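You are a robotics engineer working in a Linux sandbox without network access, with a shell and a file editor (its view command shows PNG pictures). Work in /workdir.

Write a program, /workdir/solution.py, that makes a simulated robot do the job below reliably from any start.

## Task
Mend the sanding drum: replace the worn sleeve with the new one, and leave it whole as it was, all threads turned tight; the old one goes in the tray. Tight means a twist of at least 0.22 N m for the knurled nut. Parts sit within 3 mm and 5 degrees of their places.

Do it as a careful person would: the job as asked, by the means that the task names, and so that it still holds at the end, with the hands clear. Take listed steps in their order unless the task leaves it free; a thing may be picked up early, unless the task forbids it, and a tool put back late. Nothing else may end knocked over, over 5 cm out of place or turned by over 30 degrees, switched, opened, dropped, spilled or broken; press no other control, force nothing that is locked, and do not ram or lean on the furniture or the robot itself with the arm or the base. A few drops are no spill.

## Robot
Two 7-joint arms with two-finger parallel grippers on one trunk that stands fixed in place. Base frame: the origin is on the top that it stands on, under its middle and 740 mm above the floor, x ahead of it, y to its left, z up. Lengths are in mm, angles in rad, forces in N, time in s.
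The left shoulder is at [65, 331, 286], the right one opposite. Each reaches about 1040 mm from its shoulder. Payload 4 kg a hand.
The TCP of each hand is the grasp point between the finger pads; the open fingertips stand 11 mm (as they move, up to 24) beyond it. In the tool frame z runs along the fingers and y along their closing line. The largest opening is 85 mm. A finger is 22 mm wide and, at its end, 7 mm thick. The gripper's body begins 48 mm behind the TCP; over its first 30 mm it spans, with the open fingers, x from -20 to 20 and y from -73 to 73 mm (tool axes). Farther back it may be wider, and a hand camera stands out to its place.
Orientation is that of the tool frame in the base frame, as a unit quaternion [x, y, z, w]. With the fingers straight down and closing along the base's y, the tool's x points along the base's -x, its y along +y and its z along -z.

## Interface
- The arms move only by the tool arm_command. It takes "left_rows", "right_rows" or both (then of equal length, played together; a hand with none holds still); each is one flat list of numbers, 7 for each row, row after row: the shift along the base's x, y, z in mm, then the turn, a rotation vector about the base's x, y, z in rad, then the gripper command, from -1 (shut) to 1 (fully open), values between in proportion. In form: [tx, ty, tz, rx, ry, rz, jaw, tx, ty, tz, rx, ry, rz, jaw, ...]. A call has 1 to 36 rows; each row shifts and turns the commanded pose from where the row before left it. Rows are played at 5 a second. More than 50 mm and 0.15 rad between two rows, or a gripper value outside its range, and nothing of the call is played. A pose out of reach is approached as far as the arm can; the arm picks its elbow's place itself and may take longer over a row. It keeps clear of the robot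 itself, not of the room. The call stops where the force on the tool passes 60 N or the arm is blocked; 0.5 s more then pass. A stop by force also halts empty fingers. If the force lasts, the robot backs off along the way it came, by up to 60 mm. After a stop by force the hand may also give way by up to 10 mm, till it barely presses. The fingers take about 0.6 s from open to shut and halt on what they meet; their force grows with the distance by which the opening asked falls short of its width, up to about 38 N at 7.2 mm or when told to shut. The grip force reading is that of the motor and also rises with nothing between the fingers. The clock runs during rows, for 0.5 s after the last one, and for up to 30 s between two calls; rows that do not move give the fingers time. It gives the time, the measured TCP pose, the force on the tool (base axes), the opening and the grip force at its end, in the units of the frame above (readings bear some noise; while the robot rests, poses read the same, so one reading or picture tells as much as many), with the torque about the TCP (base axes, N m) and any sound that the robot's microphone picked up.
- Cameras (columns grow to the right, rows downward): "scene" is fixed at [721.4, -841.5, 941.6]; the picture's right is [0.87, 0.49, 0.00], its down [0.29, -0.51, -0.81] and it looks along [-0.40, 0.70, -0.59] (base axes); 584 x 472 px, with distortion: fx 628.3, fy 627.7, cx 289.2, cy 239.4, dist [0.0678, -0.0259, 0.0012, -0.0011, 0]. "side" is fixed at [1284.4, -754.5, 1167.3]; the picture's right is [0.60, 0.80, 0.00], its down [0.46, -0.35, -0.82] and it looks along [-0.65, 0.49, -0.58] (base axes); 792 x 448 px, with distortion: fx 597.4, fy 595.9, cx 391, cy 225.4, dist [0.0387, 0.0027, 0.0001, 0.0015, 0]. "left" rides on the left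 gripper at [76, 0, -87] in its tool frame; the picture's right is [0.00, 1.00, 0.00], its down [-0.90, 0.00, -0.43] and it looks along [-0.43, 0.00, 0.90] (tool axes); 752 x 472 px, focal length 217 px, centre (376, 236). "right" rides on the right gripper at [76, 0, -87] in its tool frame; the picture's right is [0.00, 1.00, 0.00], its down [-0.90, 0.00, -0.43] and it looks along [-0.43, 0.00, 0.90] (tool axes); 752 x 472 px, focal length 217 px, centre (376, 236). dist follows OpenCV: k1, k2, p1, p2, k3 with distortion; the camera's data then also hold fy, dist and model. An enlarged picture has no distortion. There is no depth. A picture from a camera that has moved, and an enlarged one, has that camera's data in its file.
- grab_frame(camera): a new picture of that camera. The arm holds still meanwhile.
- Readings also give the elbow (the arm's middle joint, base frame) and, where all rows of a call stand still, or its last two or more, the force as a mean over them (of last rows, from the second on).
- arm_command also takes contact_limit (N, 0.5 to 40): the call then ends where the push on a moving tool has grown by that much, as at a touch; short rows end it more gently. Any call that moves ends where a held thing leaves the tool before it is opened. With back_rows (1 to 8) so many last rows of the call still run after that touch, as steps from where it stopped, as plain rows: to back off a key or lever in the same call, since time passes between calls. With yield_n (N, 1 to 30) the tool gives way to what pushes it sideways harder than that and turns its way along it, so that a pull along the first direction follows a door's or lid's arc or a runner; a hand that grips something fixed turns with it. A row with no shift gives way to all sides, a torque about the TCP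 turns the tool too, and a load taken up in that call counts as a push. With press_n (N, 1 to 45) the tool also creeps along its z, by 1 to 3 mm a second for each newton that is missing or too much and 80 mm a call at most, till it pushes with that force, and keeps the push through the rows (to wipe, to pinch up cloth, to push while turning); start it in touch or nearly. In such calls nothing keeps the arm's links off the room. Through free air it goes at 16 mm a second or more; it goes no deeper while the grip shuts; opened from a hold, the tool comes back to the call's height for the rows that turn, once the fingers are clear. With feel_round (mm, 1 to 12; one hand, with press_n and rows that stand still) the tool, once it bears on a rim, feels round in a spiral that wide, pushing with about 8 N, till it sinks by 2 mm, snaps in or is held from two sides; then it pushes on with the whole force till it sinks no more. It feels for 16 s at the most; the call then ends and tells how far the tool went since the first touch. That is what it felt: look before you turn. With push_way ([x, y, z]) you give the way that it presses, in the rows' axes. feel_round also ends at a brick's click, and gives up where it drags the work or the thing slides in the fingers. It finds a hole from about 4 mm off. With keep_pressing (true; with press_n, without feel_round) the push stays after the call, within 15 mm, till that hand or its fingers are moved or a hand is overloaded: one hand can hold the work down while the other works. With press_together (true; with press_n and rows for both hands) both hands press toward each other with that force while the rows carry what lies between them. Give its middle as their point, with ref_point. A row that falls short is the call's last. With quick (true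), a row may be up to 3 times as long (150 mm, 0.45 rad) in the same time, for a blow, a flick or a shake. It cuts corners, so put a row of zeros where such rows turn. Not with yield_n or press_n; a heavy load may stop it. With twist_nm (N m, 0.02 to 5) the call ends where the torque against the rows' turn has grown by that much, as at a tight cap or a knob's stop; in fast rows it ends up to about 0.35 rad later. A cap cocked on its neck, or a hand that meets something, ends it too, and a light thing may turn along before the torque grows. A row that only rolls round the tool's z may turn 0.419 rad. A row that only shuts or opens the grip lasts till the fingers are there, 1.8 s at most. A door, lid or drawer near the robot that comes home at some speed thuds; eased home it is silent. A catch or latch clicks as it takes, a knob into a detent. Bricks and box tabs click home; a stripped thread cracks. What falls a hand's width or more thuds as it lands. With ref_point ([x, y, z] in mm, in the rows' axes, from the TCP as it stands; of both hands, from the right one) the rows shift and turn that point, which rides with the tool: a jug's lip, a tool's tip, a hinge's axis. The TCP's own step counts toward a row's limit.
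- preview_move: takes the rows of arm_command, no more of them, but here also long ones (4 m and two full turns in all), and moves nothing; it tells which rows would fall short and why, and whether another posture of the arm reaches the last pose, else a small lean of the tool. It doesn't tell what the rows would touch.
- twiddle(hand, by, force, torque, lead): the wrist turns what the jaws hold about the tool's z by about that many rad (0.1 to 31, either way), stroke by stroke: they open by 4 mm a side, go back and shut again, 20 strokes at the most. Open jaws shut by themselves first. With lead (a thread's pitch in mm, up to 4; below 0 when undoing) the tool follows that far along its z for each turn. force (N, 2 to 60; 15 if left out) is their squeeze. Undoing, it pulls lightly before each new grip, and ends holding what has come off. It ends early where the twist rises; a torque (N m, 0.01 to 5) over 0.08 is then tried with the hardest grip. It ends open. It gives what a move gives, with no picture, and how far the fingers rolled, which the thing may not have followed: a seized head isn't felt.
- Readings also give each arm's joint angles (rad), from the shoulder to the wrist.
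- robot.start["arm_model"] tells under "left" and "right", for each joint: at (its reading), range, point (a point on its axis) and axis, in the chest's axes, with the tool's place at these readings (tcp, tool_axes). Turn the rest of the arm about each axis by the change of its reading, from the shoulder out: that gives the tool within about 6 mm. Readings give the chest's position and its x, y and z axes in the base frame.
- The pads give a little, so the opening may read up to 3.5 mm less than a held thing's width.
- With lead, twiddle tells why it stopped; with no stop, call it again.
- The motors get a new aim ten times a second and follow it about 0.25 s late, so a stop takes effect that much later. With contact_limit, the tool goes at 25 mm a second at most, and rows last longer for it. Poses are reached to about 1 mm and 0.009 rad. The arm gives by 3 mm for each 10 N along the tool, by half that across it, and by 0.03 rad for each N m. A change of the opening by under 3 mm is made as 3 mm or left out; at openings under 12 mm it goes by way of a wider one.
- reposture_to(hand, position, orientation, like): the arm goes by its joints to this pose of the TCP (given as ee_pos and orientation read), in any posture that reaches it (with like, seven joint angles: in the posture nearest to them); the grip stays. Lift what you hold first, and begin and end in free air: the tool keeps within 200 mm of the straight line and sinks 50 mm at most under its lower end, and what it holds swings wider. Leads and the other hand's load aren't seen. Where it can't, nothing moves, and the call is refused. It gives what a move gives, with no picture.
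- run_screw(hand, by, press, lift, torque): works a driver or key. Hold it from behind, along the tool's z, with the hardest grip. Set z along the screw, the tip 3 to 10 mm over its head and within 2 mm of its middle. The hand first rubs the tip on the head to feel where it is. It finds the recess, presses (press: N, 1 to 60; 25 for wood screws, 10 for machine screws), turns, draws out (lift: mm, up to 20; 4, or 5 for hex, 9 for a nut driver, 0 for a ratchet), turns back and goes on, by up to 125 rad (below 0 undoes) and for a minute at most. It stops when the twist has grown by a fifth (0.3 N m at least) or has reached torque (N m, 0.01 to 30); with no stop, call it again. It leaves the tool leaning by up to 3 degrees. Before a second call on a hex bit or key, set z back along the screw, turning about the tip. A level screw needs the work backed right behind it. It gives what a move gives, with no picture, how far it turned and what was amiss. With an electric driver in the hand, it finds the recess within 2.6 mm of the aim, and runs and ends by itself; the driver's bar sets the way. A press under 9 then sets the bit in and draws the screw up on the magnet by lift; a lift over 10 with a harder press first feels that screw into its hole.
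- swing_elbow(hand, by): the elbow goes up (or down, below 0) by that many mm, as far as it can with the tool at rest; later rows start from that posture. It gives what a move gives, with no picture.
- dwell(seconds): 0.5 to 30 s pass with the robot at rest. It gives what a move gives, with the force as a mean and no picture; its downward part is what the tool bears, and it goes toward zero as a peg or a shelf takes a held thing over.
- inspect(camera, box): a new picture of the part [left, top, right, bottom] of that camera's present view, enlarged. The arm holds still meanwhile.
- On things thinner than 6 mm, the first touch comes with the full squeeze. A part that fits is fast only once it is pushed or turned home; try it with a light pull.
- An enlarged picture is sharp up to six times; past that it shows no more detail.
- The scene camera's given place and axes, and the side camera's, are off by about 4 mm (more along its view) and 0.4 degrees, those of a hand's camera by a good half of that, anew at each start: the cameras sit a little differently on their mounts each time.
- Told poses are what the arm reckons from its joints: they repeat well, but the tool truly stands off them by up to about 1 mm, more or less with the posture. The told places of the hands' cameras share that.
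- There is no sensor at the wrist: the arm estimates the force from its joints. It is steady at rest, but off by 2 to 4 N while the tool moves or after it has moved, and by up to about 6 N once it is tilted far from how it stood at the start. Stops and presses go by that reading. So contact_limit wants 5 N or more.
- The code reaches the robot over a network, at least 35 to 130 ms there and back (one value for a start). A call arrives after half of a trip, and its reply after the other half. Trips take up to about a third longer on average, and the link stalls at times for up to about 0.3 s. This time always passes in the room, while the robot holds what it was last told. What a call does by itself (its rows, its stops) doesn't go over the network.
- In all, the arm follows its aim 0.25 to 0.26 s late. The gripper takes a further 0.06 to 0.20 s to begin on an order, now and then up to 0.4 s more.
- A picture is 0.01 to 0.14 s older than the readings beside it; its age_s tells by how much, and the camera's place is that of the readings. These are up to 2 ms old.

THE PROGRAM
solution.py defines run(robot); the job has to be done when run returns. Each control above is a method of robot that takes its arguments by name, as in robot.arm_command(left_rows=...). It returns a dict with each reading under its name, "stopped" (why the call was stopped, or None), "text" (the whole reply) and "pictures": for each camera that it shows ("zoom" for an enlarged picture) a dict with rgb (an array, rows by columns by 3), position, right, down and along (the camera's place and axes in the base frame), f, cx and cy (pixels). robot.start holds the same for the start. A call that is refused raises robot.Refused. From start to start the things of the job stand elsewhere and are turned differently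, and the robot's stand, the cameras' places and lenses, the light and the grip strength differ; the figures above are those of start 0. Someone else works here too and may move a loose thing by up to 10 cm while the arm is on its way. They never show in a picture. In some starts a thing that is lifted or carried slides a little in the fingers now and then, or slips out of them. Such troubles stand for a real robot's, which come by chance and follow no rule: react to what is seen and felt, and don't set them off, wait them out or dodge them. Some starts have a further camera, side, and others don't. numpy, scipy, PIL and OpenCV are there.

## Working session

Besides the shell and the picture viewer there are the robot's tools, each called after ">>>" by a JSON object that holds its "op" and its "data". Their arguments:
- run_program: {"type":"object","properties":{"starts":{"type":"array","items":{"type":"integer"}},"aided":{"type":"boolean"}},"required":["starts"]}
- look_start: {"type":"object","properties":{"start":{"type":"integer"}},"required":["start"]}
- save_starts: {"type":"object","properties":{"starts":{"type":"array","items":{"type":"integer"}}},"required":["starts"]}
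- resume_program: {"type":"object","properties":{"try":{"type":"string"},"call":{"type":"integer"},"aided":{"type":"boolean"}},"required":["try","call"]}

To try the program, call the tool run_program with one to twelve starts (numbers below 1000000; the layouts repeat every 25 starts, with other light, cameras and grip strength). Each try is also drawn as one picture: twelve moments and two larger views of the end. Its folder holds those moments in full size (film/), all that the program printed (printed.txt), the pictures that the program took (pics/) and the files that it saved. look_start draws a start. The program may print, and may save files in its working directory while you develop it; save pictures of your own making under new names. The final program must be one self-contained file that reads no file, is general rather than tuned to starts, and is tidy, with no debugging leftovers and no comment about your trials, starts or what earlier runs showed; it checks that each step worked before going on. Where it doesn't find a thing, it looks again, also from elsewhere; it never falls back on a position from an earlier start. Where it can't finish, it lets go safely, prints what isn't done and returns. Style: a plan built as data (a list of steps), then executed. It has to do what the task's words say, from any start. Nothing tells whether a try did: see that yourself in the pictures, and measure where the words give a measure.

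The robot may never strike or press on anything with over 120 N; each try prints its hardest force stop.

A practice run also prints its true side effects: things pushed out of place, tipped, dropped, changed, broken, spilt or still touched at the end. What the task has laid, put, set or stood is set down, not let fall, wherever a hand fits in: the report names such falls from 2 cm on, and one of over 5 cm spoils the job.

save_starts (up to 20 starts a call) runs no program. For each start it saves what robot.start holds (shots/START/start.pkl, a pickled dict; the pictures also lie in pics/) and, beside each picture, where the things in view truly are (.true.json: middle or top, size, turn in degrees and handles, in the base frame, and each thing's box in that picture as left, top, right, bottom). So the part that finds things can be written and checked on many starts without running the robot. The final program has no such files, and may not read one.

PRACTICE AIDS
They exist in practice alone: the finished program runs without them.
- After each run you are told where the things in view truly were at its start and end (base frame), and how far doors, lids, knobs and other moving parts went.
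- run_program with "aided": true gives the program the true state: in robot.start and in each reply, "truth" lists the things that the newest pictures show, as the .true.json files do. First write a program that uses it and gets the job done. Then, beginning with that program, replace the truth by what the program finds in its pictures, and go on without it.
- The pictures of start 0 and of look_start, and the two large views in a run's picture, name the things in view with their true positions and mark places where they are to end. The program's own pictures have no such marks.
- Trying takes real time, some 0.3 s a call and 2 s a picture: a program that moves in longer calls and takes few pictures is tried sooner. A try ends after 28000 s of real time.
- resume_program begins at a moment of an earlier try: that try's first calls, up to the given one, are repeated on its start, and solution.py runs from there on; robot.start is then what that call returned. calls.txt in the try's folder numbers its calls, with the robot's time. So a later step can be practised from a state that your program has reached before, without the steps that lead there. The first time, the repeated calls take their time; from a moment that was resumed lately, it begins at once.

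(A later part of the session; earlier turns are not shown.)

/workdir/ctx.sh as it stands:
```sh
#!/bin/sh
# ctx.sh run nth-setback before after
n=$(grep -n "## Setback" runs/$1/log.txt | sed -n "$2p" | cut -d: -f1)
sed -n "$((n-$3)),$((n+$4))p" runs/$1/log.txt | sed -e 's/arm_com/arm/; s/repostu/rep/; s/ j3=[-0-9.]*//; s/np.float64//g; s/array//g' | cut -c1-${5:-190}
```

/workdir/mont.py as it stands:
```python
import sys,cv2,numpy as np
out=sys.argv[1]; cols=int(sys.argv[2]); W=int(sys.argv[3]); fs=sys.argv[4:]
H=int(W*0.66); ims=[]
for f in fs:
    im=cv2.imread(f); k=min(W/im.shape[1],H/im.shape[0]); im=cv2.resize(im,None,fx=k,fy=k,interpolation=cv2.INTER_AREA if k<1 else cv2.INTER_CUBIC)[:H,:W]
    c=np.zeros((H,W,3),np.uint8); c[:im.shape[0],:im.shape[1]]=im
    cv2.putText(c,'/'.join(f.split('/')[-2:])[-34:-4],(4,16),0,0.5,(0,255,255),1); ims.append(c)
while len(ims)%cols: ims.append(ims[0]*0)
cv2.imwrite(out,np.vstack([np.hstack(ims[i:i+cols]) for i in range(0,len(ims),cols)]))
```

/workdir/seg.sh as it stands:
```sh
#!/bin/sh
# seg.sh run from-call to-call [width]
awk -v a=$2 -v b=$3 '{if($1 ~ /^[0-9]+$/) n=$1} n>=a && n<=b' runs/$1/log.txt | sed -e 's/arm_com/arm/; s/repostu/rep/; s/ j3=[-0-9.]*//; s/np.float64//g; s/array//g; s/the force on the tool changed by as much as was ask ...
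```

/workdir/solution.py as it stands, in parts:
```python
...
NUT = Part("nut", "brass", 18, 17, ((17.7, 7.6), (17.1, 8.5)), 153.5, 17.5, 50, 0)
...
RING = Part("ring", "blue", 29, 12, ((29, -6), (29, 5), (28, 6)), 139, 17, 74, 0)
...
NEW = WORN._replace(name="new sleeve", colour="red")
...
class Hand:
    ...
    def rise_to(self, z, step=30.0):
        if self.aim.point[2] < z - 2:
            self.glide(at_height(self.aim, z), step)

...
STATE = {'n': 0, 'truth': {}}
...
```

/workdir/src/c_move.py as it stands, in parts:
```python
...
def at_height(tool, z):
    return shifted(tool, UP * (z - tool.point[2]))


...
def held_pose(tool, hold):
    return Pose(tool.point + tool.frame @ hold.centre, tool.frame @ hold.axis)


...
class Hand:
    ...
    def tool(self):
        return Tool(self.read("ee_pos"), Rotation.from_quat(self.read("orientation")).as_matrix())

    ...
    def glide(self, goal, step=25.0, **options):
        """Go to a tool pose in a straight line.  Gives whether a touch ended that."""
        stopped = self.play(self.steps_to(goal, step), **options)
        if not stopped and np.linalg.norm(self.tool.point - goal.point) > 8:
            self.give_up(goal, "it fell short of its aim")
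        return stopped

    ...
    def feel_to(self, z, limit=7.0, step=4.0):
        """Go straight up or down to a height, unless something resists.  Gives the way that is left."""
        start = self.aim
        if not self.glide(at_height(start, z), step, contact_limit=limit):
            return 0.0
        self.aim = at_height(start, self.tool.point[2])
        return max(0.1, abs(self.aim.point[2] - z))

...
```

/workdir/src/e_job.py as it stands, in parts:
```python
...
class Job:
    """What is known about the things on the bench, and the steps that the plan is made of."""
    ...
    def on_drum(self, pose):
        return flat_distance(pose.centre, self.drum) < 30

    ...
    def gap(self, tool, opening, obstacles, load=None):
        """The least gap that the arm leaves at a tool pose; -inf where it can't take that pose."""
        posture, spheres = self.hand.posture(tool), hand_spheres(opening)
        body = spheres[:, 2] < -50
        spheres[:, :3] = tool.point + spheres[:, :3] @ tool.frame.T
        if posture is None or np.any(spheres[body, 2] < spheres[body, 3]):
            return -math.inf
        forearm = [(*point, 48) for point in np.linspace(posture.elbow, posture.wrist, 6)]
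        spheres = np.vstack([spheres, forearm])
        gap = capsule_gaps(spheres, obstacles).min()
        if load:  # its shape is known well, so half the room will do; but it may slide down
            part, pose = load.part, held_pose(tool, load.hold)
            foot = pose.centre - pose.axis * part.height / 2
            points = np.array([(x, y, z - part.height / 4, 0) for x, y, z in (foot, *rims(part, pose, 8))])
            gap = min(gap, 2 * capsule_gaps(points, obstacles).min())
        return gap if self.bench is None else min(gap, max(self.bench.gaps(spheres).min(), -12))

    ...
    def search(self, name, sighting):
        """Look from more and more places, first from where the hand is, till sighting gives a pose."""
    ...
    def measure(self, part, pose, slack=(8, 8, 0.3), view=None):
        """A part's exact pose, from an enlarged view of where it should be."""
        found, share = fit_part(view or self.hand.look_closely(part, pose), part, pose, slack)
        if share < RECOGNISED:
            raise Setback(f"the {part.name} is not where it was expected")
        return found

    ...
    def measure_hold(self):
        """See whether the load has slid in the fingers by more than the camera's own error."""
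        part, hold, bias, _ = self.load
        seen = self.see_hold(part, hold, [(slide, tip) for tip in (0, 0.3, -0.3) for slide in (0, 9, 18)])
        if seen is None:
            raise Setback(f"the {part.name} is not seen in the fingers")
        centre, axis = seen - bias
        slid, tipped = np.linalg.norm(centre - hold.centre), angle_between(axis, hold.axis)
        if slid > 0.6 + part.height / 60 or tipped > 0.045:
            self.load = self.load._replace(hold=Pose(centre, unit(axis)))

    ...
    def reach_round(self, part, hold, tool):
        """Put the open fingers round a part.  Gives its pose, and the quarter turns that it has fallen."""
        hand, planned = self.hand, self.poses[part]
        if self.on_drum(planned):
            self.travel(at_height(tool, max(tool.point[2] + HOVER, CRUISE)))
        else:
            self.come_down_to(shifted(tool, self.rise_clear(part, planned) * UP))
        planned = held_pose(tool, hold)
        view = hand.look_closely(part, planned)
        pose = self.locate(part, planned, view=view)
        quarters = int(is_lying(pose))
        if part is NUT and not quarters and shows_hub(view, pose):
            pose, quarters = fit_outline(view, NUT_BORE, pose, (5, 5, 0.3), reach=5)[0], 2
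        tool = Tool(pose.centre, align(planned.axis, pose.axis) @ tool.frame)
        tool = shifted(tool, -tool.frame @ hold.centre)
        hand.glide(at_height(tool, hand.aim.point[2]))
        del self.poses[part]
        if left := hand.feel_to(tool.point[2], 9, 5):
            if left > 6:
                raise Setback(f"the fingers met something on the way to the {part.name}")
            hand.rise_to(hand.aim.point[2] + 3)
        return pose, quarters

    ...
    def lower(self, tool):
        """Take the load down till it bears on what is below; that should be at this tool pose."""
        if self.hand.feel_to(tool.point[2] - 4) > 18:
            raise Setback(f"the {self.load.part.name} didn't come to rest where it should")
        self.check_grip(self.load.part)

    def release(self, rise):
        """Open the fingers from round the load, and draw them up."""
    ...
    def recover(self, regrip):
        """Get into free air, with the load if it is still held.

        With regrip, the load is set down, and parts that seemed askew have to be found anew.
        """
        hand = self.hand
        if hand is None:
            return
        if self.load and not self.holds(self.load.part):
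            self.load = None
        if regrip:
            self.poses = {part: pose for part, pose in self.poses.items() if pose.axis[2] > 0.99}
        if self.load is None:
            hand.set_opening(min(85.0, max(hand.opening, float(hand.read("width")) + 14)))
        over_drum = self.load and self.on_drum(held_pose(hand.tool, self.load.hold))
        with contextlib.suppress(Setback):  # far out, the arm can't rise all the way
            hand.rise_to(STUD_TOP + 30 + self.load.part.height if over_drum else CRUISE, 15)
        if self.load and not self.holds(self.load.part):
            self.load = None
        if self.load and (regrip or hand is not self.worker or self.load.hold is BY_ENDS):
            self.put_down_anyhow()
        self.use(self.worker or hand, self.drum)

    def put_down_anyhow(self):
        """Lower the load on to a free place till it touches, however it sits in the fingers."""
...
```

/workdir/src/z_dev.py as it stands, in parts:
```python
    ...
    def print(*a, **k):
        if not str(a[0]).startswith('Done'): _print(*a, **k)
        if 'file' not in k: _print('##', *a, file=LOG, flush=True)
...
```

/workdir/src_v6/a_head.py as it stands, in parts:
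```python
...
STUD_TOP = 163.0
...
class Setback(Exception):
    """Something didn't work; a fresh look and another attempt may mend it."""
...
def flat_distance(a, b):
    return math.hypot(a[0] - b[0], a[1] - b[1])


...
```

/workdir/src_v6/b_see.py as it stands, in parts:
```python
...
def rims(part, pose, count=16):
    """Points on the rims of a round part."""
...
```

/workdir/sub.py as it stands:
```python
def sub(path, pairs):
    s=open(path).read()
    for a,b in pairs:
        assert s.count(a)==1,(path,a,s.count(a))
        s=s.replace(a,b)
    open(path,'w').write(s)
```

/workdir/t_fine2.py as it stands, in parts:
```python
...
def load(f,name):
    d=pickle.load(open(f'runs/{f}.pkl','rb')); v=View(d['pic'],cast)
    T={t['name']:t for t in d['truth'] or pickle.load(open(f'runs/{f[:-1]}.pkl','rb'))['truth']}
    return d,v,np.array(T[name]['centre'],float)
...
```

```bash
cd /workdir && echo == 129; ./ctx.sh 046_start129 3 22 3 170;  ./ctx.sh 046_start129 4 10 3 170; ./ctx.sh 046_start129 5 10 3 170; echo == 130; ./ctx.sh 046_start130 1 10 40 170
```

```text
== 129
 210 t=345.7 arm r p=[149.9 181.2 245.1] yaw=0 tilt=0.0 w=50.4 g=5.2 F=[-0.2, -0.8, 0.3] Tz=0.01  
  > measure_hold
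 211 inspect right [('new sleeve', [150.0, 181.0, 216.0], 179, '')]
        fit new sleeve: [149.42 182.1  215.76] d=[-0.35  0.9  -0.59] tilt=[-1.1   0.23] share=0.86
  < measure_hold (([-0.13, -0.  , 28.75]), ([ 0.02, -0.  ])) cpu 0.0
 212 t=346.7 arm r p=[149.8 181.3 245.2] yaw=0 tilt=0.1 w=50.4 g=6.0 F=[-0.2, -0.7, 0.1] Tz=0.01  
 213 t=354.1 arm r p=[149.3 180.6 122.6] yaw=0 tilt=0.2 w=50.4 g=5.3 F=[0.4, 1.1, 2.1] Tz=0.19 {'contact_limit': 7.0} ["stopped in row 32 (right hand): the force on the t
 214 t=355.3 arm r p=[149.3 182.  122.2] yaw=0 tilt=0.2 w=74.0 g=0.0 F=[1.0, 0.0, 1.1] Tz=0.11  
 215 t=356.9 arm r p=[149.7 181.7 205.4] yaw=0 tilt=0.2 w=74.0 g=0.0 F=[-1.4, 0.8, 0.2] Tz=0.03  
 216 inspect right [('new sleeve', [149.0, 181.0, 95.0], 180, '')]
        fit new sleeve: [149.34 181.39  95.05] d=[-0.81  0.52  0.05] tilt=[ 0. -0.] share=1.00
## Done: fit the new sleeve.
  > whereabouts ring
  < whereabouts (([180.08,  60.67,   5.91]), ([-0.,  0.,  1.])) cpu 0.0
  > plan_grip ring
  < plan_grip ((0.0), (-71.51837687379734)) cpu 0.0
 217 t=362.1 rep r p=[180.   60.6 204.7] yaw=-72 tilt=0.1 w=74.0 g=0.0 F=[0.0, -0.2, 0.9] Tz=0.06  
 218 grab_frame right 
 219 t=363.9 arm r p=[179.8  61.2  68. ] yaw=-72 tilt=0.1 w=74.0 g=0.1 F=[0.3, 0.5, 1.3] Tz=0.07  
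 220 inspect right [('guide ring', [245.0, 85.0, 6.0], 0, '')]
        fit ring: [180.08  60.67   5.91] d=[0. 0. 0.] tilt=[0. 0.] share=0.00
        fit ring: [180.08  60.67   5.91] d=[0. 0. 0.] tilt=[0. 0.] share=0.00
## Setback while trying to put the ring back: the ring is not where it was expected.
  > recover
 221 t=365.3 arm r p=[179.9  61.2  68.3] yaw=-72 tilt=0.1 w=85.2 g=0.1 F=[0.5, 0.5, 1.3] Tz=0.07  
 222 t=368.0 arm r p=[180.   60.5 204.9] yaw=-72 tilt=0.1 w=85.2 g=0.0 F=[0.0, 0.0, -0.8] Tz=-0.04  
 232 t=378.7 arm r p=[258.6  92.2  67.7] yaw=-4 tilt=0.0 w=74.0 g=0.1 F=[-0.1, -0.4, 1.1] Tz=0.02  
 233 inspect right 
        fit ring: [257.91  91.59   5.99] d=[-0.68 -0.7  -0.06] tilt=[-0.  0.] share=1.00
 234 t=379.8 arm r p=[258.   91.3  67.7] yaw=-4 tilt=0.1 w=74.0 g=0.0 F=[0.2, 1.1, 0.0] Tz=0.03  
 235 t=382.4 arm r p=[258.2  91.3  22.9] yaw=-4 tilt=0.0 w=74.0 g=0.0 F=[-0.6, 0.8, 2.2] Tz=0.11 {'contact_limit': 9} 
 236 t=384.1 arm r p=[258.3  91.4  23.3] yaw=-4 tilt=0.0 w=56.8 g=27.9 F=[-0.1, 0.4, 2.2] Tz=0.09  
  > lift ring
 237 inspect right 
        fit ring: [257.96  92.23   6.07] d=[0.06 0.81 0.08] tilt=[-0.45 -0.21] share=0.97
 238 t=385.9 arm r p=[257.9  91.9  67.4] yaw=-4 tilt=0.2 w=0.0 g=22.0 F=[-0.2, 0.8, 1.7] Tz=0.02  ['stopped in row 4 (right hand): the held thing left the tool; the comma
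## Setback while trying to put the ring back: the right hand lost its load.
  > recover
 239 t=387.1 arm r p=[257.9  91.7  67.4] yaw=-4 tilt=0.1 w=14.0 g=0.1 F=[-0.1, 0.8, 0.8] Tz=0.03  
 240 t=389.7 arm r p=[258.   91.7 205.1] yaw=-4 tilt=0.2 w=14.0 g=0.1 F=[0.7, 1.0, 0.0] Tz=0.06  
        fit nut: [ 21.09 140.73   8.52] d=[0.06 0.19 0.01] tilt=[ 0. -0.] share=1.00
        fit nut's bore: [ 21.08 140.75   8.92] d=[-0.01  0.02  0.39] tilt=[ 0. -0.] share=1.00
 273 t=429.5 arm r p=[ 21.4 140.8  71.2] yaw=-30 tilt=0.0 w=50.1 g=0.0 F=[-0.3, -0.6, 0.8] Tz=0.13  
 274 t=431.9 arm r p=[ 21.3 141.3  26.2] yaw=-30 tilt=0.0 w=50.1 g=0.1 F=[0.5, -0.1, 1.7] Tz=0.09 {'contact_limit': 9} 
 275 t=433.7 arm r p=[ 21.3 141.1  26.2] yaw=-30 tilt=0.1 w=36.0 g=27.7 F=[0.6, 0.8, 2.2] Tz=0.09  
  > lift nut
 276 inspect right [('knurled nut', [21.0, 141.0, 9.0], 0, 27.0)]
        fit nut: [ 20.24 142.09   7.31] d=[-1.05  1.03 -1.21] tilt=[ 2.01 -1.44] share=0.92
        fit nut's bore: [ 20.55 141.88   7.95] d=[ 0.31 -0.21  0.64] tilt=[ 1.03 -0.98] share=1.00
 277 t=435.2 arm r p=[ 21.1 140.6  67.9] yaw=-30 tilt=0.0 w=0.0 g=22.6 F=[0.2, 0.0, -0.3] Tz=0.03  ['stopped in row 4 (right hand): the held thing left the tool; the comm
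## Setback while trying to put the nut back: the right hand lost its load.
  > recover
 278 t=436.2 arm r p=[ 21.  140.9  68.1] yaw=-30 tilt=0.0 w=14.0 g=0.1 F=[0.1, 0.0, -0.3] Tz=0.04  
 279 t=438.9 arm r p=[ 21.1 140.4 205.4] yaw=-30 tilt=0.2 w=14.0 g=0.0 F=[-0.1, 1.1, -0.5] Tz=-0.09  
== 130
  64 t=145.4 arm r p=[100.5 128.9 180.9] yaw=-57 tilt=0.1 w=50.0 g=0.0 F=[0.3, 0.8, 0.2] Tz=0.04  
  65 inspect right [('knurled nut', [100.0, 130.0, 164.0], 0, -4.0)]
        fit nut: [100.59 128.78 163.45] d=[-0.06 -0.06 -0.13] tilt=[ 0. -0.] share=0.92
  66 t=148.3 arm r p=[100.5 130.6 182. ] yaw=57 tilt=0.4 w=35.6 g=34.6 F=[-0.2, 2.7, 0.5] Tz=-0.01  
  67 t=149.9 arm r p=[ 99.5 129.1 188.6] yaw=57 tilt=0.1 w=35.1 g=7.7 F=[-1.9, 2.6, -3.0] Tz=-0.07 {'contact_limit': 7} 
  > lift nut
  68 inspect right [('knurled nut', [100.0, 130.0, 164.0], 0, 107.0)]
        fit nut: [100.21 128.72 163.57] d=[ 0.68 -0.4  -7.53] tilt=[1.25 1.99] share=0.98
        fit nut's bore: [100.16 128.61 163.58] d=[-0.05 -0.1   0.01] tilt=[0.82 1.31] share=0.75
  69 t=151.2 arm r p=[101.1 128.8 205.7] yaw=57 tilt=0.2 w=20.0 g=1.8 F=[-0.3, -0.5, 0.7] Tz=0.09  ['stopped in row 2 (right hand): the held thing left the tool; the comm
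## Setback while trying to undo the nut: the right hand lost its load.
  > recover
  70 t=152.4 arm r p=[100.4 128.8 205.2] yaw=57 tilt=0.3 w=34.0 g=0.2 F=[-0.3, -0.3, 0.3] Tz=0.1  
  > whereabouts nut
  71 t=154.3 rep r p=[101.4 128.6 300.4] yaw=57 tilt=0.1 w=34.0 g=0.1 F=[-0.7, -0.1, -0.2] Tz=0.02  
  72 grab_frame right [('knurled nut', [100.0, 130.0, 164.0], 0, 102.0)]
  73 t=158.4 rep r p=[101.5 128.6 300.2] yaw=120 tilt=0.2 w=34.0 g=0.0 F=[-1.2, 0.7, -0.2] Tz=0.05  
  74 grab_frame right 
        spot yellow in 2: [  88.82 -145.2    20.  ] [-0.  1.  0.] score=0.43
        spot brass in 2: [-10.7  207.44   8.5 ] [0. 0. 1.] score=0.48
        spot brass in 2: [ -4.46 207.64  18.  ] [-0.95  0.32  0.  ] score=0.56
        spot brass in 2: [ 99.79 127.66 153.5 ] [0. 0. 1.] score=0.86
        spot brass in 2: [100.22 129.58 162.5 ] [0. 0. 1.] score=0.95
        spot brass in 2: [ 99.32 132.18 171.5 ] [0. 0. 1.] score=0.80
        spot brass in 2: [100.5 128.2 163. ] [-0.  1.  0.] score=0.63
  75 inspect right 
        fit nut: [100.53 129.16 163.09] d=[0.74 1.51 9.59] tilt=[-0.  0.] share=1.00
  76 inspect right 
        fit nut: [100.41 129.42 163.84] d=[ 0.19 -0.16  1.34] tilt=[-0.  0.] share=1.00
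  77 inspect right 
        fit nut: [100.27 129.71 164.9 ] d=[ 0.95 -2.47 -6.6 ] tilt=[-0. -0.] share=1.00
  78 t=163.4 rep r p=[100.6 128.8 271. ] yaw=60 tilt=0.1 w=34.0 g=0.0 F=[-0.6, -0.6, 1.7] Tz=0.01  
  79 t=167.2 rep r p=[100.3 128.8 242.9] yaw=0 tilt=0.3 w=34.0 g=0.1 F=[-1.5, -0.6, 1.0] Tz=-0.04  
  80 inspect right 
        fit nut: [101.37 129.01 164.87] d=[ 0.85 -0.16  1.78] tilt=[-0.  0.] share=1.00
  < whereabouts (([101.37, 129.01, 164.87]), ([-0.,  0.,  1.])) cpu 0.8
  81 t=168.4 arm r p=[100.4 128.8 242.9] yaw=0 tilt=0.3 w=50.0 g=0.0 F=[-1.4, -0.8, 1.2] Tz=-0.04  
  83 t=169.3 arm r p=[100.1 128.7 215.2] yaw=0 tilt=0.3 w=50.0 g=0.0 F=[-1.0, 0.5, 0.2] Tz=0.01  
  84 inspect right 
        fit nut: [100.68 128.94 163.55] d=[ 0.03  0.1  -1.32] tilt=[0. 0.] share=1.00
  85 t=171.5 arm r p=[100.5 128.8 181.5] yaw=0 tilt=0.3 w=50.0 g=0.0 F=[0.1, 1.5, 1.9] Tz=-0.04 {'contact_limit': 9} 
  86 t=173.2 arm r p=[100.2 129.3 181.6] yaw=-57 tilt=0.3 w=50.0 g=0.1 F=[-0.6, 0.3, -0.5] Tz=0.06  
  87 t=175.8 arm r p=[100.2 129.3 181. ] yaw=58 tilt=0.1 w=35.6 g=30.9 F=[-2.3, 0.7, 0.6] Tz=-0.03  
  88 t=177.2 arm r p=[100.3 128.4 188.7] yaw=57 tilt=0.3 w=35.6 g=30.8 F=[-0.5, 0.3, -1.2] Tz=-0.07 {'contact_limit': 7} 
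  > lift nut
  89 inspect right [('knurled nut', [101.0, 129.0, 172.0], 0, 109.0)]
        fit nut: [100.66 127.21 171.16] d=[ 0.3  -1.15 -0.04] tilt=[1.16 2.22] share=0.98
        fit nut's bore: [100.8  127.39 171.61] d=[0.15 0.18 0.45] tilt=[0.74 1.41] share=1.00
  90 t=178.4 arm r p=[101.  128.7 204.9] yaw=57 tilt=0.3 w=35.9 g=0.2 F=[-1.0, 0.3, 1.0] Tz=-0.08  
## Setback while trying to undo the nut: the nut is not in the fingers.
  > recover
```

```bash
cd /workdir && ./seg.sh 046_start124 156 200 190 | grep -v "None None"; grep -h "fit \(ring\|nut\|new sleeve\|worn sleeve\):" runs/0[34]*/log.txt | python -c "
import sys,re,numpy as np
n=0
for l in sys.stdin:
    d=np.array(re.search(r'd=\[(.*?)\]',l).group(1).split(),float); s=float(l.split('share=')[1])
    if np.hypot(*d[:2])>9 and s>0.85: n+=1
print(n)"
```

```text
 156 grab_frame right [('guide ring', [76.0, 13.0, 6.0], 0, '')]
 157 t=255.2 rep r p=[139.1 17.7 299.8] yaw=14 tilt=0.3 w=14.0 g=0.0 F=[-1.1, 0.3, -0.1] Tz=0.02 
 158 grab_frame right 
 spot yellow in 2: [ 89.03 -138.85 20. ] [0. 1. 0.] score=0.94
 spot blue in 2: [75.72 14.71 6. ] [0. 0. 1.] score=0.94
 spot blue in 2: [82.86 15.2 29. ] [ 0.99 -0.12 0. ] score=0.52
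 159 inspect right 
 fit ring: [74.33 14.54 5.95] d=[-1.39 -0.17 -0.05] tilt=[-0. -0.] share=0.91
 < whereabouts (([74.33, 14.54, 5.95]), ([-0., -0., 1.])) cpu 0.3
 > plan_grip ring
 < plan_grip ((-19.646597171486896), (23.722268154002418)) cpu 0.2
 160 t=257.0 arm r p=[139. 17.7 299.8] yaw=14 tilt=0.3 w=74.1 g=0.0 F=[-1.3, 0.7, -0.3] Tz=-0.03 
 161 t=258.8 rep r p=[ 74.5 14.6 204.5] yaw=24 tilt=19.8 w=74.1 g=0.0 F=[0.6, -0.3, 0.3] Tz=0.12 
 162 grab_frame right 
 163 t=260.4 arm r p=[74.5 14.3 69.3] yaw=24 tilt=19.9 w=74.1 g=0.0 F=[-0.7, -0.9, 0.9] Tz=0.01 
 164 inspect right 
 fit ring: [75.18 13.5 5.84] d=[ 0.85 -1.04 -0.12] tilt=[-0. -0.] share=0.98
 165 t=261.3 arm r p=[75.1 13.6 68.6] yaw=24 tilt=19.9 w=74.1 g=0.0 F=[-0.7, 0.0, 0.3] Tz=0.02 
 166 t=263.9 arm r p=[75.2 13.7 23.8] yaw=24 tilt=19.9 w=74.1 g=0.1 F=[-0.8, -0.8, 0.5] Tz=-0.01 {'cl': 9} 
 167 t=265.5 arm r p=[75. 13.7 24. ] yaw=24 tilt=20.1 w=57.5 g=35.4 F=[-0.9, -1.1, -0.1] Tz=-0.1 
 > lift ring
 168 inspect right [('guide ring', [75.0, 14.0, 6.0], 0, '')]
 fit ring: [74.65 13.85 6.03] d=[-0.43 0.12 0.2 ] tilt=[-0.38 -0.6 ] share=0.90
 169 t=267.0 arm r p=[75.9 13.5 69.1] yaw=24 tilt=20.1 w=57.3 g=34.6 F=[-0.8, 0.9, -1.9] Tz=0.0 
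 < lift (([ 6.33, 0. , 17.03]), ([-19.71, 0. ]), 'bias', ([-0.39, -0. , -0.07, -0.01, 0. , 0. ])) cpu 0.1
 171 t=268.7 arm r p=[ 75.7 13.2 203.2] yaw=24 tilt=20.1 w=57.3 g=34.1 F=[-0.3, 0.0, -2.2] Tz=0.02 
 173 t=270.1 arm r p=[ 99.3 131.5 202.1] yaw=0 tilt=20.0 w=57.3 g=34.6 F=[-1.1, -1.1, -0.4] Tz=0.04 
 > measure_hold
 174 inspect right [('guide ring', [101.0, 131.0, 184.0], 30, '')]
 fit ring: [100.48 131.28 182.48] d=[ 1.07 -0.22 -1.46] tilt=[-4.28 0.71] share=0.18
 fit ring: [100.61 131.41 180.92] d=[ 4.28 -0.09 5.44] tilt=[-0.24 -1.04] share=0.17
 fit ring: [ 96.38 128.88 162.91] d=[ 3.14 -2.62 -4.12] tilt=[-2.97 1.27] share=0.06
 fit ring: [ 98.79 131.1 187.69] d=[-0.62 -0.4 3.75] tilt=[-20.19 -3.16] share=0.54
 fit ring: [ 99.52 131.19 184.48] d=[ 3.19 -0.31 9. ] tilt=[-26.22 -3.67] share=0.58
 fit ring: [ 89.59 128.01 171.97] d=[-3.65 -3.49 4.94] tilt=[-31.09 -2. ] share=0.72
 fit ring: [ 98.4 131.06 187.01] d=[-1.01 -0.44 3.07] tilt=[18.16 1.9 ] share=0.19
 fit ring: [ 99.43 131.35 181.67] d=[ 3.1 -0.15 6.19] tilt=[16.95 -0.79] share=0.12
 fit ring: [ 92.08 128.89 169.99] d=[-1.16 -2.61 2.97] tilt=[16.95 0.61] share=0.07
 < measure_hold (([ 1.59, 3.49, 31.71]), ([-45.38, 2.01])) cpu 0.2
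 175 t=272.0 arm r p=[123.7 135. 202.9] yaw=1 tilt=52.5 w=57.3 g=34.5 F=[-0.9, -3.0, -1.2] Tz=-0.33 
 176 t=273.9 arm r p=[122.3 135.1 184.4] yaw=1 tilt=52.4 w=57.3 g=33.7 F=[-0.8, -0.9, -1.0] Tz=-0.24 {'cl': 7.0} ["stopped in row 7 (right hand): TOUCH
 177 t=282.5 arm r p=[144.7 139.4 142.7] yaw=3 tilt=60.1 w=56.8 g=32.3 F=[0.1, 0.2, 0.4] Tz=-0.04 {'press_n': 10, 'feel_round': 3, 'push_way': [0, 0, -1]} ['the right tool went since the fir
 178 t=283.8 arm r p=[144.4 139.2 155.1] yaw=3 tilt=60.0 w=56.8 g=32.0 F=[-0.6, -2.0, -1.5] Tz=-0.23 {'cl': 7.0} 
 179 t=284.8 arm r p=[144.4 139.2 155. ] yaw=3 tilt=60.0 w=74.3 g=0.0 F=[-0.7, -2.1, -1.2] Tz=-0.23 
 180 t=285.9 arm r p=[144.7 139.1 205. ] yaw=3 tilt=59.8 w=74.3 g=0.0 F=[-1.6, -1.2, -0.9] Tz=-0.29 ['heard: thud']
 181 inspect right [('new sleeve', [99.0, 130.0, 95.0], 0, ''), ('guide ring', [965.0, 216.0, -728.0], 168, '')]
 fit ring: [ 99.17 130.26 139.46] d=[-0. -0.03 0.46] tilt=[ 0. -0.] share=0.05
 fit ring: [ 99.56 129.03 136.71] d=[ 0.38 -1.27 -2.29] tilt=[ 7.49 -3.39] share=0.15
## Setback while trying to put the ring back: the ring is not where it was expected.
 > recover
 182 t=287.0 arm r p=[144.6 139.2 204.7] yaw=3 tilt=60.0 w=85.1 g=0.2 F=[-1.6, -1.2, -1.0] Tz=-0.29 
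 > whereabouts ring
 183 t=288.4 rep r p=[144.8 138.9 236.2] yaw=2 tilt=40.0 w=85.1 g=0.0 F=[-1.0, -1.3, -2.7] Tz=-0.09 
 184 t=289.8 rep r p=[144.8 139.4 268.6] yaw=2 tilt=20.2 w=85.1 g=0.1 F=[-0.5, -1.0, -1.3] Tz=-0.12 
 185 t=291.5 rep r p=[144.8 140. 300. ] yaw=2 tilt=0.1 w=85.1 g=0.1 F=[-0.8, 0.4, -0.8] Tz=-0.06 
 186 grab_frame right [('guide ring', [963.0, 219.0, -734.0], 180, '')]
 187 t=295.5 rep r p=[144.8 139.6 299.7] yaw=65 tilt=0.3 w=85.1 g=0.0 F=[0.1, -0.5, -0.3] Tz=-0.04 
 188 grab_frame right 
 spot yellow in 2: [ 87.1 -141.06 20. ] [0.02 1. 0. ] score=0.91
 189 t=299.7 rep r p=[144.8 139.1 299.7] yaw=3 tilt=0.1 w=85.1 g=0.2 F=[-1.1, 0.9, -0.7] Tz=-0.07 
 190 t=303.6 rep r p=[144.7 139.6 299.7] yaw=-60 tilt=0.3 w=85.1 g=0.1 F=[0.2, 1.0, -1.0] Tz=0.0 
 191 grab_frame right 
 spot yellow in 3: [ 87.18 -140.9 20. ] [0.02 1. 0. ] score=0.91
 192 t=307.9 rep r p=[190.4 109.8 359.8] yaw=-0 tilt=0.3 w=85.1 g=0.1 F=[0.1, 0.4, -2.0] Tz=0.0 
 193 grab_frame right 
 194 grab_frame scene 
 195 grab_frame side 
 spot yellow in 6: [ 88.36 -135.58 20. ] [0.02 1. 0. ] score=0.93
 196 t=313.8 rep r p=[150.4 59.9 400.2] yaw=92 tilt=0.3 w=85.1 g=0.0 F=[0.8, 1.0, -1.2] Tz=0.0 
 197 grab_frame right 
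 spot yellow in 7: [ 86.82 -135.4 20. ] [0. 1. 0.] score=0.93
 spot blue in 7: [-467.39 189.51 29. ] [1. 0.04 0. ] score=0.00
 spot blue in 7: [-467.39 189.51 29. ] [1. 0.04 0. ] score=0.00
 198 t=317.3 rep r p=[190.2 144.8 380.1] yaw=46 tilt=0.1 w=85.1 g=0.0 F=[-1.2, 0.2, 0.4] Tz=0.03 
 199 t=320.3 rep r p=[229.9 230.6 359.8] yaw=0 tilt=0.3 w=85.1 g=0.0 F=[-0.1, 0.3, 0.2] Tz=-0.04 
 200 grab_frame right 
 spot yellow in 8: [ 86.76 -135.38 20. ] [0. 1. 0.] score=0.93
 spot blue in 8: [-467.39 189.51 29. ] [1. 0.04 0. ] score=0.00
 spot blue in 8: [-467.39 189.51 29. ] [1. 0.04 0. ] score=0.00
3
```

```bash
cd /workdir && for d in runs/039_start10[0-6] runs/046*; do echo $d $(grep -o "j3=[-0-9.]*" $d/log.txt | sed 's/j3=//' | tail -n +12 | sort -n | sed -n '1p;$p') previews_short=$(grep -c "! .*short" $d/log.txt); done; grep -n "guide ring', \[.*\], 180" runs/027_start43/log.txt | head -5 | cut -c1-150
```

```text
runs/039_start100 -1.5 1.1 previews_short=0
runs/039_start101 -1.1 1.0 previews_short=0
runs/039_start102 -1.0 1.0 previews_short=0
runs/039_start103 -0.9 1.1 previews_short=1
runs/039_start104 -1.2 1.0 previews_short=0
runs/039_start105 -1.6 1.1 previews_short=0
runs/039_start106 -1.7 1.1 previews_short=0
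runs/046_start106 -1.7 1.1 previews_short=0
runs/046_start111 -1.1 1.0 previews_short=0
runs/046_start124 -0.7 1.1 previews_short=0
runs/046_start125 -1.7 1.1 previews_short=0
runs/046_start126 -1.2 1.0 previews_short=0
runs/046_start127 -1.0 1.0 previews_short=0
runs/046_start128 -0.9 1.1 previews_short=1
runs/046_start129 -1.2 1.0 previews_short=0
runs/046_start130 -1.7 1.1 previews_short=0
runs/046_start131 -1.5 1.1 previews_short=0
runs/046_start132 -1.6 1.1 previews_short=0
runs/046_start91 -1.3 1.0 previews_short=0
128:  88 grab_frame right [('rubber core', [150.0, 80.0, 96.0], 0), ('guide ring', [180.0, -16.0, 6.0], 180)]
215: 137 inspect right [('guide ring', [181.0, -16.0, 6.0], 180)]
222: 141 inspect right [('guide ring', [151.0, 80.0, 185.0], 180)]
229: 146 inspect right [('guide ring', [150.0, 80.0, 139.0], 180)]
```

```bash
cd /workdir && for r in 106 128 125 127; do echo == $r; awk '/Done: undo/{f=1} /Done: put the nut back/{f=0} f' runs/046_start$r/log.txt | grep -E "t=|Done" | sed -E 's/ *([0-9]+) t=[0-9.]+ (...)[a-z_]* . p=\[ *([-0-9]+)[.0-9]* +([-0-9]+)[.0-9]* +([-0-9]+)[.0-9 ]*\].* w=([0-9]+).*j3=([-0-9.]+).*/\2(\3,\4,\5)\7/' | tr '\n' ' ' | sed 's/## Done: /\n#/g' | cut -c1-420; echo; done; grep -B1 -A3 "! .*short" runs/046_start128/log.txt | cut -c1-220
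```

```text
== 106

#undo the nut. arm(160,19,205)-0.5 arm(160,19,70)-0.4 arm(160,20,26)-0.3 arm(160,20,26)-0.3 arm(160,19,71)-0.4         fit nut: [161.    18.55   8.52] d=[ 1.   -1.45  0.02] tilt=[0. 0.] share=1.00 
#set the nut aside. arm(160,19,71)-0.4 arm(160,19,205)-0.5 rep(100,129,205)-0.0         fit ring: [100.49 129.75 138.91] d=[ 0.34  0.27 -0.09] tilt=[-0.  0.] share=1.00 arm(101,129,205)-0.0 arm(100,129,156)-0.0 arm(100,130,156)-0.0         fit ring: [ 99.9  129.34 139.1 ] d=[-0.6  -0.69  0.18] tilt=[-0.83 -0.7 ] share=0.97 arm(100,129,201)-0.0 arm(-20,199,201)-0.0 arm(-20,200,68)-0.0 arm(-20,199,23)-0.0 arm(-20,199,2
#set the ring aside. arm(-20,199,159)-0.0 rep(100,129,205)-0.0         fit worn sleeve: [100.95 129.55  95.04] d=[0.8  0.07 0.04] tilt=[-0.  0.] share=0.93 arm(101,129,204)-0.0 arm(100,129,124)-0.0 arm(100,129,125)-0.0         fit worn sleeve: [ 99.3  128.91  94.55] d=[-1.65 -0.93 -0.49] tilt=[-0.83 -0.4 ] share=0.66 arm(101,129,246)-0.0 arm(100,129,277)-0.0 arm(96,-3,276)-0.1 arm(91,-136,275)-0.1 arm(91,-136,205)-0.
#put the worn sleeve in the tray. arm(91,-137,205)-0.1 rep(95,-3,205)-0.0 rep(100,129,204)0.0 
#see that the core has stayed on the shaft. rep(135,200,204)-0.0 rep(171,269,204)-0.0 arm(171,270,112)-0.0         fit new sleeve: [167.77 269.77  36.55] d=[-2.91 -0.3  -0.45] tilt=[0. 0.] share=1.00 arm(168,270,112)-0.0 arm(168,269,67)-0.0 arm(168,269,67)-0.0         fit new sleeve: [166.94 268.96  36.75] d=[-0.83 -0.74  0.2 ] tilt=[0.21 0.32] share=0.89 arm(168,269,112)-0.0 arm(168,269,277)-0.0 arm(134,199,276)-0.0
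#fit the new sleeve. rep(-21,198,204)0.0 arm(-20,199,67)0.0         fit ring: [-20.67 198.81   5.79] d=[-0.06 -0.21  0.04] tilt=[-0. -0.] share=1.00 arm(-20,199,67)0.0 arm(-20,198,22)0.0 arm(-20,198,22)0.0         fit ring: [-21.03 197.93   5.71] d=[-0.36 -0.89 -0.08] tilt=[-0.61 -0.04] share=0.95 arm(-20,198,67)0.0 arm(-20,198,67)0.0 arm(-21,198,206)0.0 arm(-21,198,300)0.0 arm(-21,198,330)0.0 rep(-20,198,329)-0.0 ar
#put the ring back. arm(100,130,205)-0.0 rep(161,18,205)0.0 arm(160,18,70)0.0         fit nut: [160.38  17.86   8.53] d=[-0.62 -0.69  0.01] tilt=[ 0. -0.] share=1.00         fit nut's bore: [160.33  17.83   8.97] d=[-0.05 -0.03  0.44] tilt=[-0. -0.] share=1.00 arm(160,17,70)0.0 arm(160,18,25)0.0 arm(160,18,25)0.0         fit nut: [159.45  18.66   7.2 ] d=[-0.96  0.77 -1.33] tilt=[ 1.28 -1.57] share=0.95         fit n

== 128

#undo the nut. arm(181,-19,206)0.7 arm(180,-20,71)0.6 arm(180,-19,26)0.4 arm(180,-19,26)0.4 arm(179,-20,71)0.5         fit nut: [180.72 -20.41   8.51] d=[ 0.72 -0.41  0.01] tilt=[0. 0.] share=1.00 
#set the nut aside. arm(180,-20,71)0.5 arm(180,-20,204)0.7 rep(100,-130,205)0.0         fit ring: [ 100.75 -130.11  138.91] d=[ 0.07  0.   -0.09] tilt=[-0. -0.] share=1.00 arm(100,-130,205)0.0 arm(100,-130,155)0.0 arm(100,-129,156)0.0         fit ring: [ 100.67 -130.43  138.84] d=[-0.07 -0.67 -0.07] tilt=[-0.83 -0.93] share=0.79 arm(100,-129,202)-0.0 arm(101,-130,232)-0.0 arm(180,-240,231)0.3 arm(179,-240,202)0.3 arm
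#set the ring aside. arm(179,-240,205)0.3 rep(100,-129,205)-0.0         fit worn sleeve: [ 100.91 -130.13   94.76] d=[ 0.23 -0.01 -0.24] tilt=[ 0. -0.] share=0.93 arm(100,-130,205)-0.0 arm(101,-130,122)-0.0 arm(101,-130,123)-0.0         fit worn sleeve: [  99.26 -130.74   94.03] d=[-1.66 -0.65 -0.73] tilt=[-0.24 -0.06] share=0.55 arm(100,-129,244)-0.0 arm(101,-130,274)-0.0 arm(104,3,274)-0.1 arm(107,137,274)-0.0 arm(
#put the worn sleeve in the tray. arm(108,137,205)-0.0 rep(103,3,205)-0.1 rep(100,-130,204)0.0 
#see that the core has stayed on the shaft. arm(101,-130,235)0.0 rep(174,-214,234)0.0 rep(205,-311,234)0.0 rep(195,-422,235)0.0 arm(195,-422,206)0.0 arm(196,-422,112)-0.0         fit new sleeve: [ 195.1  -427.68   36.54] d=[-0.33 -4.34 -0.46] tilt=[0. 0.] share=1.00 arm(195,-426,112)-0.0 arm(195,-426,67)-0.0 arm(195,-426,67)-0.0         fit new sleeve: [ 195.47 -429.26   36.51] d=[ 0.53 -1.62 -0.03] tilt=[ 0.04 -0.14
#fit the new sleeve. rep(180,-241,205)0.0 arm(180,-241,67)0.0         fit ring: [ 180.36 -241.18    5.72] d=[-0.21  0.12 -0.06] tilt=[ 0. -0.] share=1.00 arm(180,-241,67)0.0 arm(180,-240,22)0.0 arm(180,-241,22)0.0         fit ring: [ 181.41 -241.55    5.53] d=[ 0.86 -0.36 -0.19] tilt=[ 0.39 -0.27] share=0.97 arm(179,-241,68)0.0 arm(180,-240,232)0.0 arm(101,-130,232)-0.4 arm(101,-130,202)-0.4         fit ring: [ 102.1
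#put the ring back. arm(100,-129,205)-0.4 rep(181,-19,205)-0.0 arm(180,-20,70)-0.0         fit nut: [180.91 -20.17   8.51] d=[0.19 0.24 0.  ] tilt=[0. 0.] share=1.00         fit nut's bore: [180.84 -20.25   8.77] d=[-0.07 -0.07  0.26] tilt=[-0. -0.] share=1.00 arm(180,-20,70)-0.0 arm(181,-20,25)-0.0 arm(181,-20,25)-0.0         fit nut: [180.1  -21.95   7.32] d=[-0.9  -1.65 -1.19] tilt=[1.43 1.64] share=0.93         f

== 125

#undo the nut. arm(39,160,205)-0.3 arm(39,160,72)-0.2 arm(40,160,26)-0.2 arm(40,159,26)-0.2 arm(40,160,71)-0.2         fit nut: [ 40.17 160.65   8.51] d=[0.17 0.65 0.01] tilt=[0. 0.] share=1.00 
#set the nut aside. arm(39,160,71)-0.2 arm(39,159,205)-0.2 rep(151,80,205)0.0         fit ring: [150.71  80.48 138.99] d=[-0.15  0.05 -0.01] tilt=[-0.  0.] share=1.00 arm(151,80,205)0.0 arm(150,80,155)0.0 arm(150,80,156)0.0         fit ring: [150.7   80.93 139.1 ] d=[-0.01  0.83  0.11] tilt=[-0.45  0.66] share=0.97 arm(150,79,202)-0.0 arm(179,-39,202)0.2 arm(179,-39,68)0.1 arm(179,-39,23)0.1 arm(179,-39,23)0.1 arm(17
#set the ring aside. arm(179,-39,205)0.2 rep(151,80,204)-0.0         fit worn sleeve: [151.57  80.48  95.08] d=[0.71 0.05 0.08] tilt=[-0.  0.] share=0.83         fit worn sleeve: [152.75  80.19  95.15] d=[ 1.88 -0.25  0.15] tilt=[-3.94  0.84] share=0.73 arm(152,80,204)-0.0 arm(152,80,125)-0.0 arm(152,80,124)-0.0         fit worn sleeve: [149.83  81.11  94.95] d=[-1.74  0.78 -0.14] tilt=[-0.63 -0.09] share=0.65 arm(15
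#put the worn sleeve in the tray. arm(145,-192,205)0.1 rep(147,-55,204)-0.1 rep(150,80,205)0.0 
#see that the core has stayed on the shaft. rep(163,159,205)-0.0 rep(176,237,204)-0.0 arm(176,236,111)-0.0         fit new sleeve: [172.97 237.86  37.11] d=[-3.69  0.68  0.11] tilt=[-0.  0.] share=1.00 arm(173,237,110)-0.0 arm(173,237,65)-0.0 arm(173,237,66)-0.0         fit new sleeve: [171.94 238.28  36.32] d=[-1.    0.33 -0.8 ] tilt=[-0.97 -0.35] share=0.89 arm(173,237,111)-0.0 arm(173,237,274)-0.0 arm(161,158,274)
#fit the new sleeve. rep(181,-38,204)-0.0 arm(180,-38,67)-0.0         fit ring: [180.54 -38.3    5.92] d=[ 0.05 -0.04 -0.02] tilt=[-0.  0.] share=0.99 arm(180,-38,68)-0.0 arm(180,-38,23)0.0 arm(180,-38,23)0.0         fit ring: [181.16 -37.41   6.17] d=[0.67 0.92 0.25] tilt=[0.14 0.21] share=0.93 arm(180,-38,67)0.0 arm(179,-39,202)0.0 arm(151,80,202)-0.2         fit ring: [151.43  81.65 185.47] d=[0.63 1.08 0.55] tilt
#put the ring back. arm(149,79,205)-0.2 rep(39,160,204)-0.0 arm(40,160,71)-0.0         fit nut: [ 40.15 160.6    8.51] d=[-0.02 -0.05  0.01] tilt=[0. 0.] share=1.00         fit nut's bore: [ 40.11 160.61   8.92] d=[-0.03  0.01  0.41] tilt=[0. 0.] share=1.00 arm(40,160,71)-0.0 arm(40,160,25)-0.0 arm(40,160,25)-0.0         fit nut: [ 38.76 160.95   7.52] d=[-1.44  0.59 -1.  ] tilt=[ 1.9  -0.15] share=0.93         fit n

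== 127

#undo the nut. arm(20,140,205)-0.2 arm(19,139,71)-0.1 arm(20,140,26)-0.1 arm(20,140,26)-0.1 arm(20,139,71)-0.1         fit nut: [ 19.76 139.59   8.51] d=[-0.24 -0.41  0.01] tilt=[ 0. -0.] share=1.00 
#set the nut aside. arm(20,139,71)-0.1 arm(19,139,205)-0.1 rep(148,179,204)-0.0         fit ring: [149.02 179.29 138.96] d=[ 0.2  -0.1  -0.04] tilt=[-0.  0.] share=1.00 arm(148,179,204)-0.0 arm(149,179,155)-0.0 arm(149,179,156)-0.0         fit ring: [148.49 179.13 139.12] d=[-0.53 -0.33  0.16] tilt=[-0.64  0.16] share=0.96 arm(149,179,202)-0.0 arm(180,60,202)0.3 arm(180,60,68)0.2 arm(180,60,23)0.2 arm(179,60,23)0.2 a
#set the ring aside. arm(180,60,205)0.3 rep(149,178,205)-0.0         fit worn sleeve: [149.22 179.53  95.1 ] d=[0.41 0.14 0.1 ] tilt=[-0.  0.] share=1.00 arm(149,178,205)-0.0 arm(149,179,122)-0.0 arm(149,179,123)-0.0         fit worn sleeve: [148.08 179.23  94.7 ] d=[-1.14 -0.41 -0.4 ] tilt=[-1.11  0.29] share=0.77 arm(149,179,244)-0.0 arm(149,179,274)-0.0 arm(144,45,274)-0.1 arm(140,-89,274)-0.1 arm(141,-89,203)-0.1
#put the worn sleeve in the tray. arm(141,-88,205)-0.1 rep(144,45,205)-0.0 rep(148,179,204)0.0 
#see that the core has stayed on the shaft. rep(238,287,204)0.0 arm(238,287,111)0.0         fit new sleeve: [234.78 286.28  37.25] d=[-3.32 -1.57  0.25] tilt=[-0.  0.] share=1.00 arm(234,286,110)0.0 arm(234,286,65)0.0 arm(234,286,66)0.0         fit new sleeve: [233.57 286.34  36.58] d=[-1.2  -0.06 -0.67] tilt=[-1.06  0.4 ] share=0.88 arm(234,285,111)0.0 arm(235,286,275)0.0 arm(148,178,275)0.0 arm(148,179,245)-0.0    
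#fit the new sleeve. rep(179,59,205)0.0 arm(179,59,67)0.0         fit ring: [179.75  59.64   5.79] d=[-0.02  0.03 -0.11] tilt=[-0.  0.] share=1.00 arm(179,59,68)0.0 arm(179,59,22)0.0 arm(179,59,23)0.0         fit ring: [179.03  59.82   6.06] d=[-0.78  0.16  0.27] tilt=[0.07 0.45] share=0.94 arm(179,59,68)0.0 arm(179,59,202)0.0 arm(149,179,201)-0.3         fit ring: [147.96 179.3  184.23] d=[-1.08 -0.06  0.14] tilt=[0
#put the ring back. arm(149,179,205)-0.3 rep(19,139,204)-0.0 arm(20,139,70)-0.0         fit nut: [ 19.69 139.75   8.51] d=[-0.07  0.17  0.01] tilt=[ 0. -0.] share=1.00         fit nut's bore: [ 19.64 139.75   8.9 ] d=[-0.04 -0.    0.39] tilt=[ 0. -0.] share=1.00 arm(20,139,71)-0.0 arm(19,140,26)-0.0 arm(19,140,26)0.0         fit nut: [ 18.34 140.25   7.54] d=[-1.51  0.06 -0.98] tilt=[ 1.99 -0.45] share=0.94         f

 144 t=245.2 arm_com l p=[ 195.3 -426.8  246.7] yaw=75 tilt=20.0 w=51.2 g=6.7 F=[0.2, 0.0, -0.4] Tz=-0.02 j3=0.0  
   ! left hand would fall short: row 1, 2, 3, 4 (row 1: the arm would meet the other arm; short by 14.0 mm and 0.052 rad; another posture of the arm reaches the last pose)
 146 t=247.7 repostu l p=[ 163.9 -328.1  246.8] yaw=50 tilt=20.2 w=51.2 g=7.0 F=[0.4, -0.2, 0.5] Tz=-0.06 j3=-0.0  
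 148 t=249.2 arm_com l p=[ 132.7 -229.2  247.2] yaw=25 tilt=19.8 w=51.2 g=6.3 F=[-0.3, -0.1, 0.2] Tz=-0.14 j3=-0.1  
 150 t=250.7 arm_com l p=[ 102.  -129.5  247.3] yaw=0 tilt=20.0 w=51.2 g=7.0 F=[0.1, -0.7, 0.3] Tz=-0.12 j3=-0.3  
```

```bash
cd /workdir && ls runs/027_start43/pics | grep -E "^(137|146|083|080|081|082)" ; python mont.py m.png 4 400 $(ls runs/027_start43/pics/{137,141,146}*.png) $(ls runs/046_start106/pics/151*.png)
```

```text
137_zoom.json
137_zoom.pngls: cannot access 'runs/027_start43/pics/146*.png': No such file or directory
```

View /workdir/m.png

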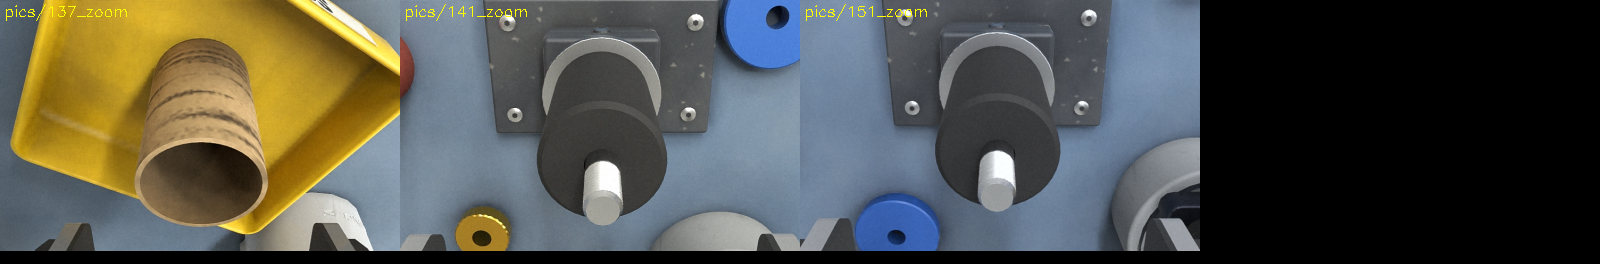

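```bash
cd /workdir && python - <<'E'
from sub import sub
sub('src/e_job.py',[
('''        if load:  # its shape is known well, so half the room will do; but it may slide down
            part, pose = load.part, held_pose(tool, load.hold)
            foot = pose.centre - pose.axis * part.height / 2
            points = np.array([(x, y, z - part.height / 4, 0) for x, y, z in (foot, *rims(part, pose, 8))])
''','''        if load:  # its shape is known well, so half the room will do
            part, pose = load.part, held_pose(tool, load.hold)
            foot = pose.centre - pose.axis * part.height / 2
            sag = part.height / 4 * (foot[2] < STUD_TOP)  # sliding down, it could drag a loose thing along
            points = np.array([(x, y, z - sag, 0) for x, y, z in (foot, *rims(part, pose, 8))])
'''),
('''        if slid > 0.6 + part.height / 60 or tipped > 0.045:
''','''        if slid > 6 + part.height / 8 or tipped > 0.2:
            self.put_down_anyhow()
            raise Setback(f"the {part.name} had slid too far in the fingers, and has been set down")
        if slid > 0.6 + part.height / 60 or tipped > 0.045:
'''),
('''        hand.glide(at_height(tool, hand.aim.point[2]))
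        del self.poses[part]
''','''        hand.glide(at_height(tool, hand.aim.point[2]))
        seen = self.poses.pop(part)
        if not self.on_drum(seen) and flat_distance(self.measure(part, seen).centre, seen.centre) > 3:
            raise Setback(f"the {part.name} has moved")
'''),
('''            hand.feel_to(tool.point[2] - 4)
            if hand.tool.point[2] < tool.point[2] + 2.5:
''','''            hand.feel_to(tool.point[2] - 4)
            if flat_distance(hand.tool.point, tool.point) > 7:
                break
            if hand.tool.point[2] < tool.point[2] + 2.5:
'''),
])
E
./build.sh; grep -n "def put_down_anyhow" -A12 src/e_job.py
```

```text
1721 solution.py
778:    def put_down_anyhow(self):
779-        """Lower the load on to a free place till it touches, however it sits in the fingers."""
780-        hand, part = self.hand, self.load.part
781-        place = self.free_place(part)
782-        _, tool = self.best_approach(part, planned_hold(part), place, self.drum_yaw)
783-        self.travel(shifted(tool, (HOVER + 20) * UP))
784-        hand.feel_to(min(tool.point[2], part.radius + 10) - 8 if self.load.quarters else tool.point[2] - 8)
785-        self.release(HOVER)
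786-
787-    def attempt(self, what, step, *arguments):
788-        """Carry out a step, trying again after each setback.  Gives whether it worked."""
789-        for count in range(ATTEMPTS):
790-            try:
```

```bash
cd /workdir && python - <<'E'
from sub import sub
sub('src/e_job.py',[
('''            self.put_down_anyhow()
            raise Setback(f"the {part.name} had slid''','''            self.recover(regrip=True)
            raise Setback(f"the {part.name} had slid'''),
('hand.rise_to(STUD_TOP + 30 + self.load.part.height','hand.rise_to(STUD_TOP + 50 + self.load.part.height'),
])
E
cat > dev_regrip.py <<'E'


_mh = Job.measure_hold
def mh(self):
    which = (NEW, RING, NUT)[int(abs(self.robot.start['left_ee_pos'][0]) * 10) % 3]
    if self.load.part is which and not STATE.get('forced'):
        STATE['forced'] = True
        self.recover(regrip=True)
        raise Setback("DEV regrip")
    _mh(self)
Job.measure_hold = mh
E
./build.sh; cat dev_regrip.py >> solution.py
```

```text
1721 solution.py
```

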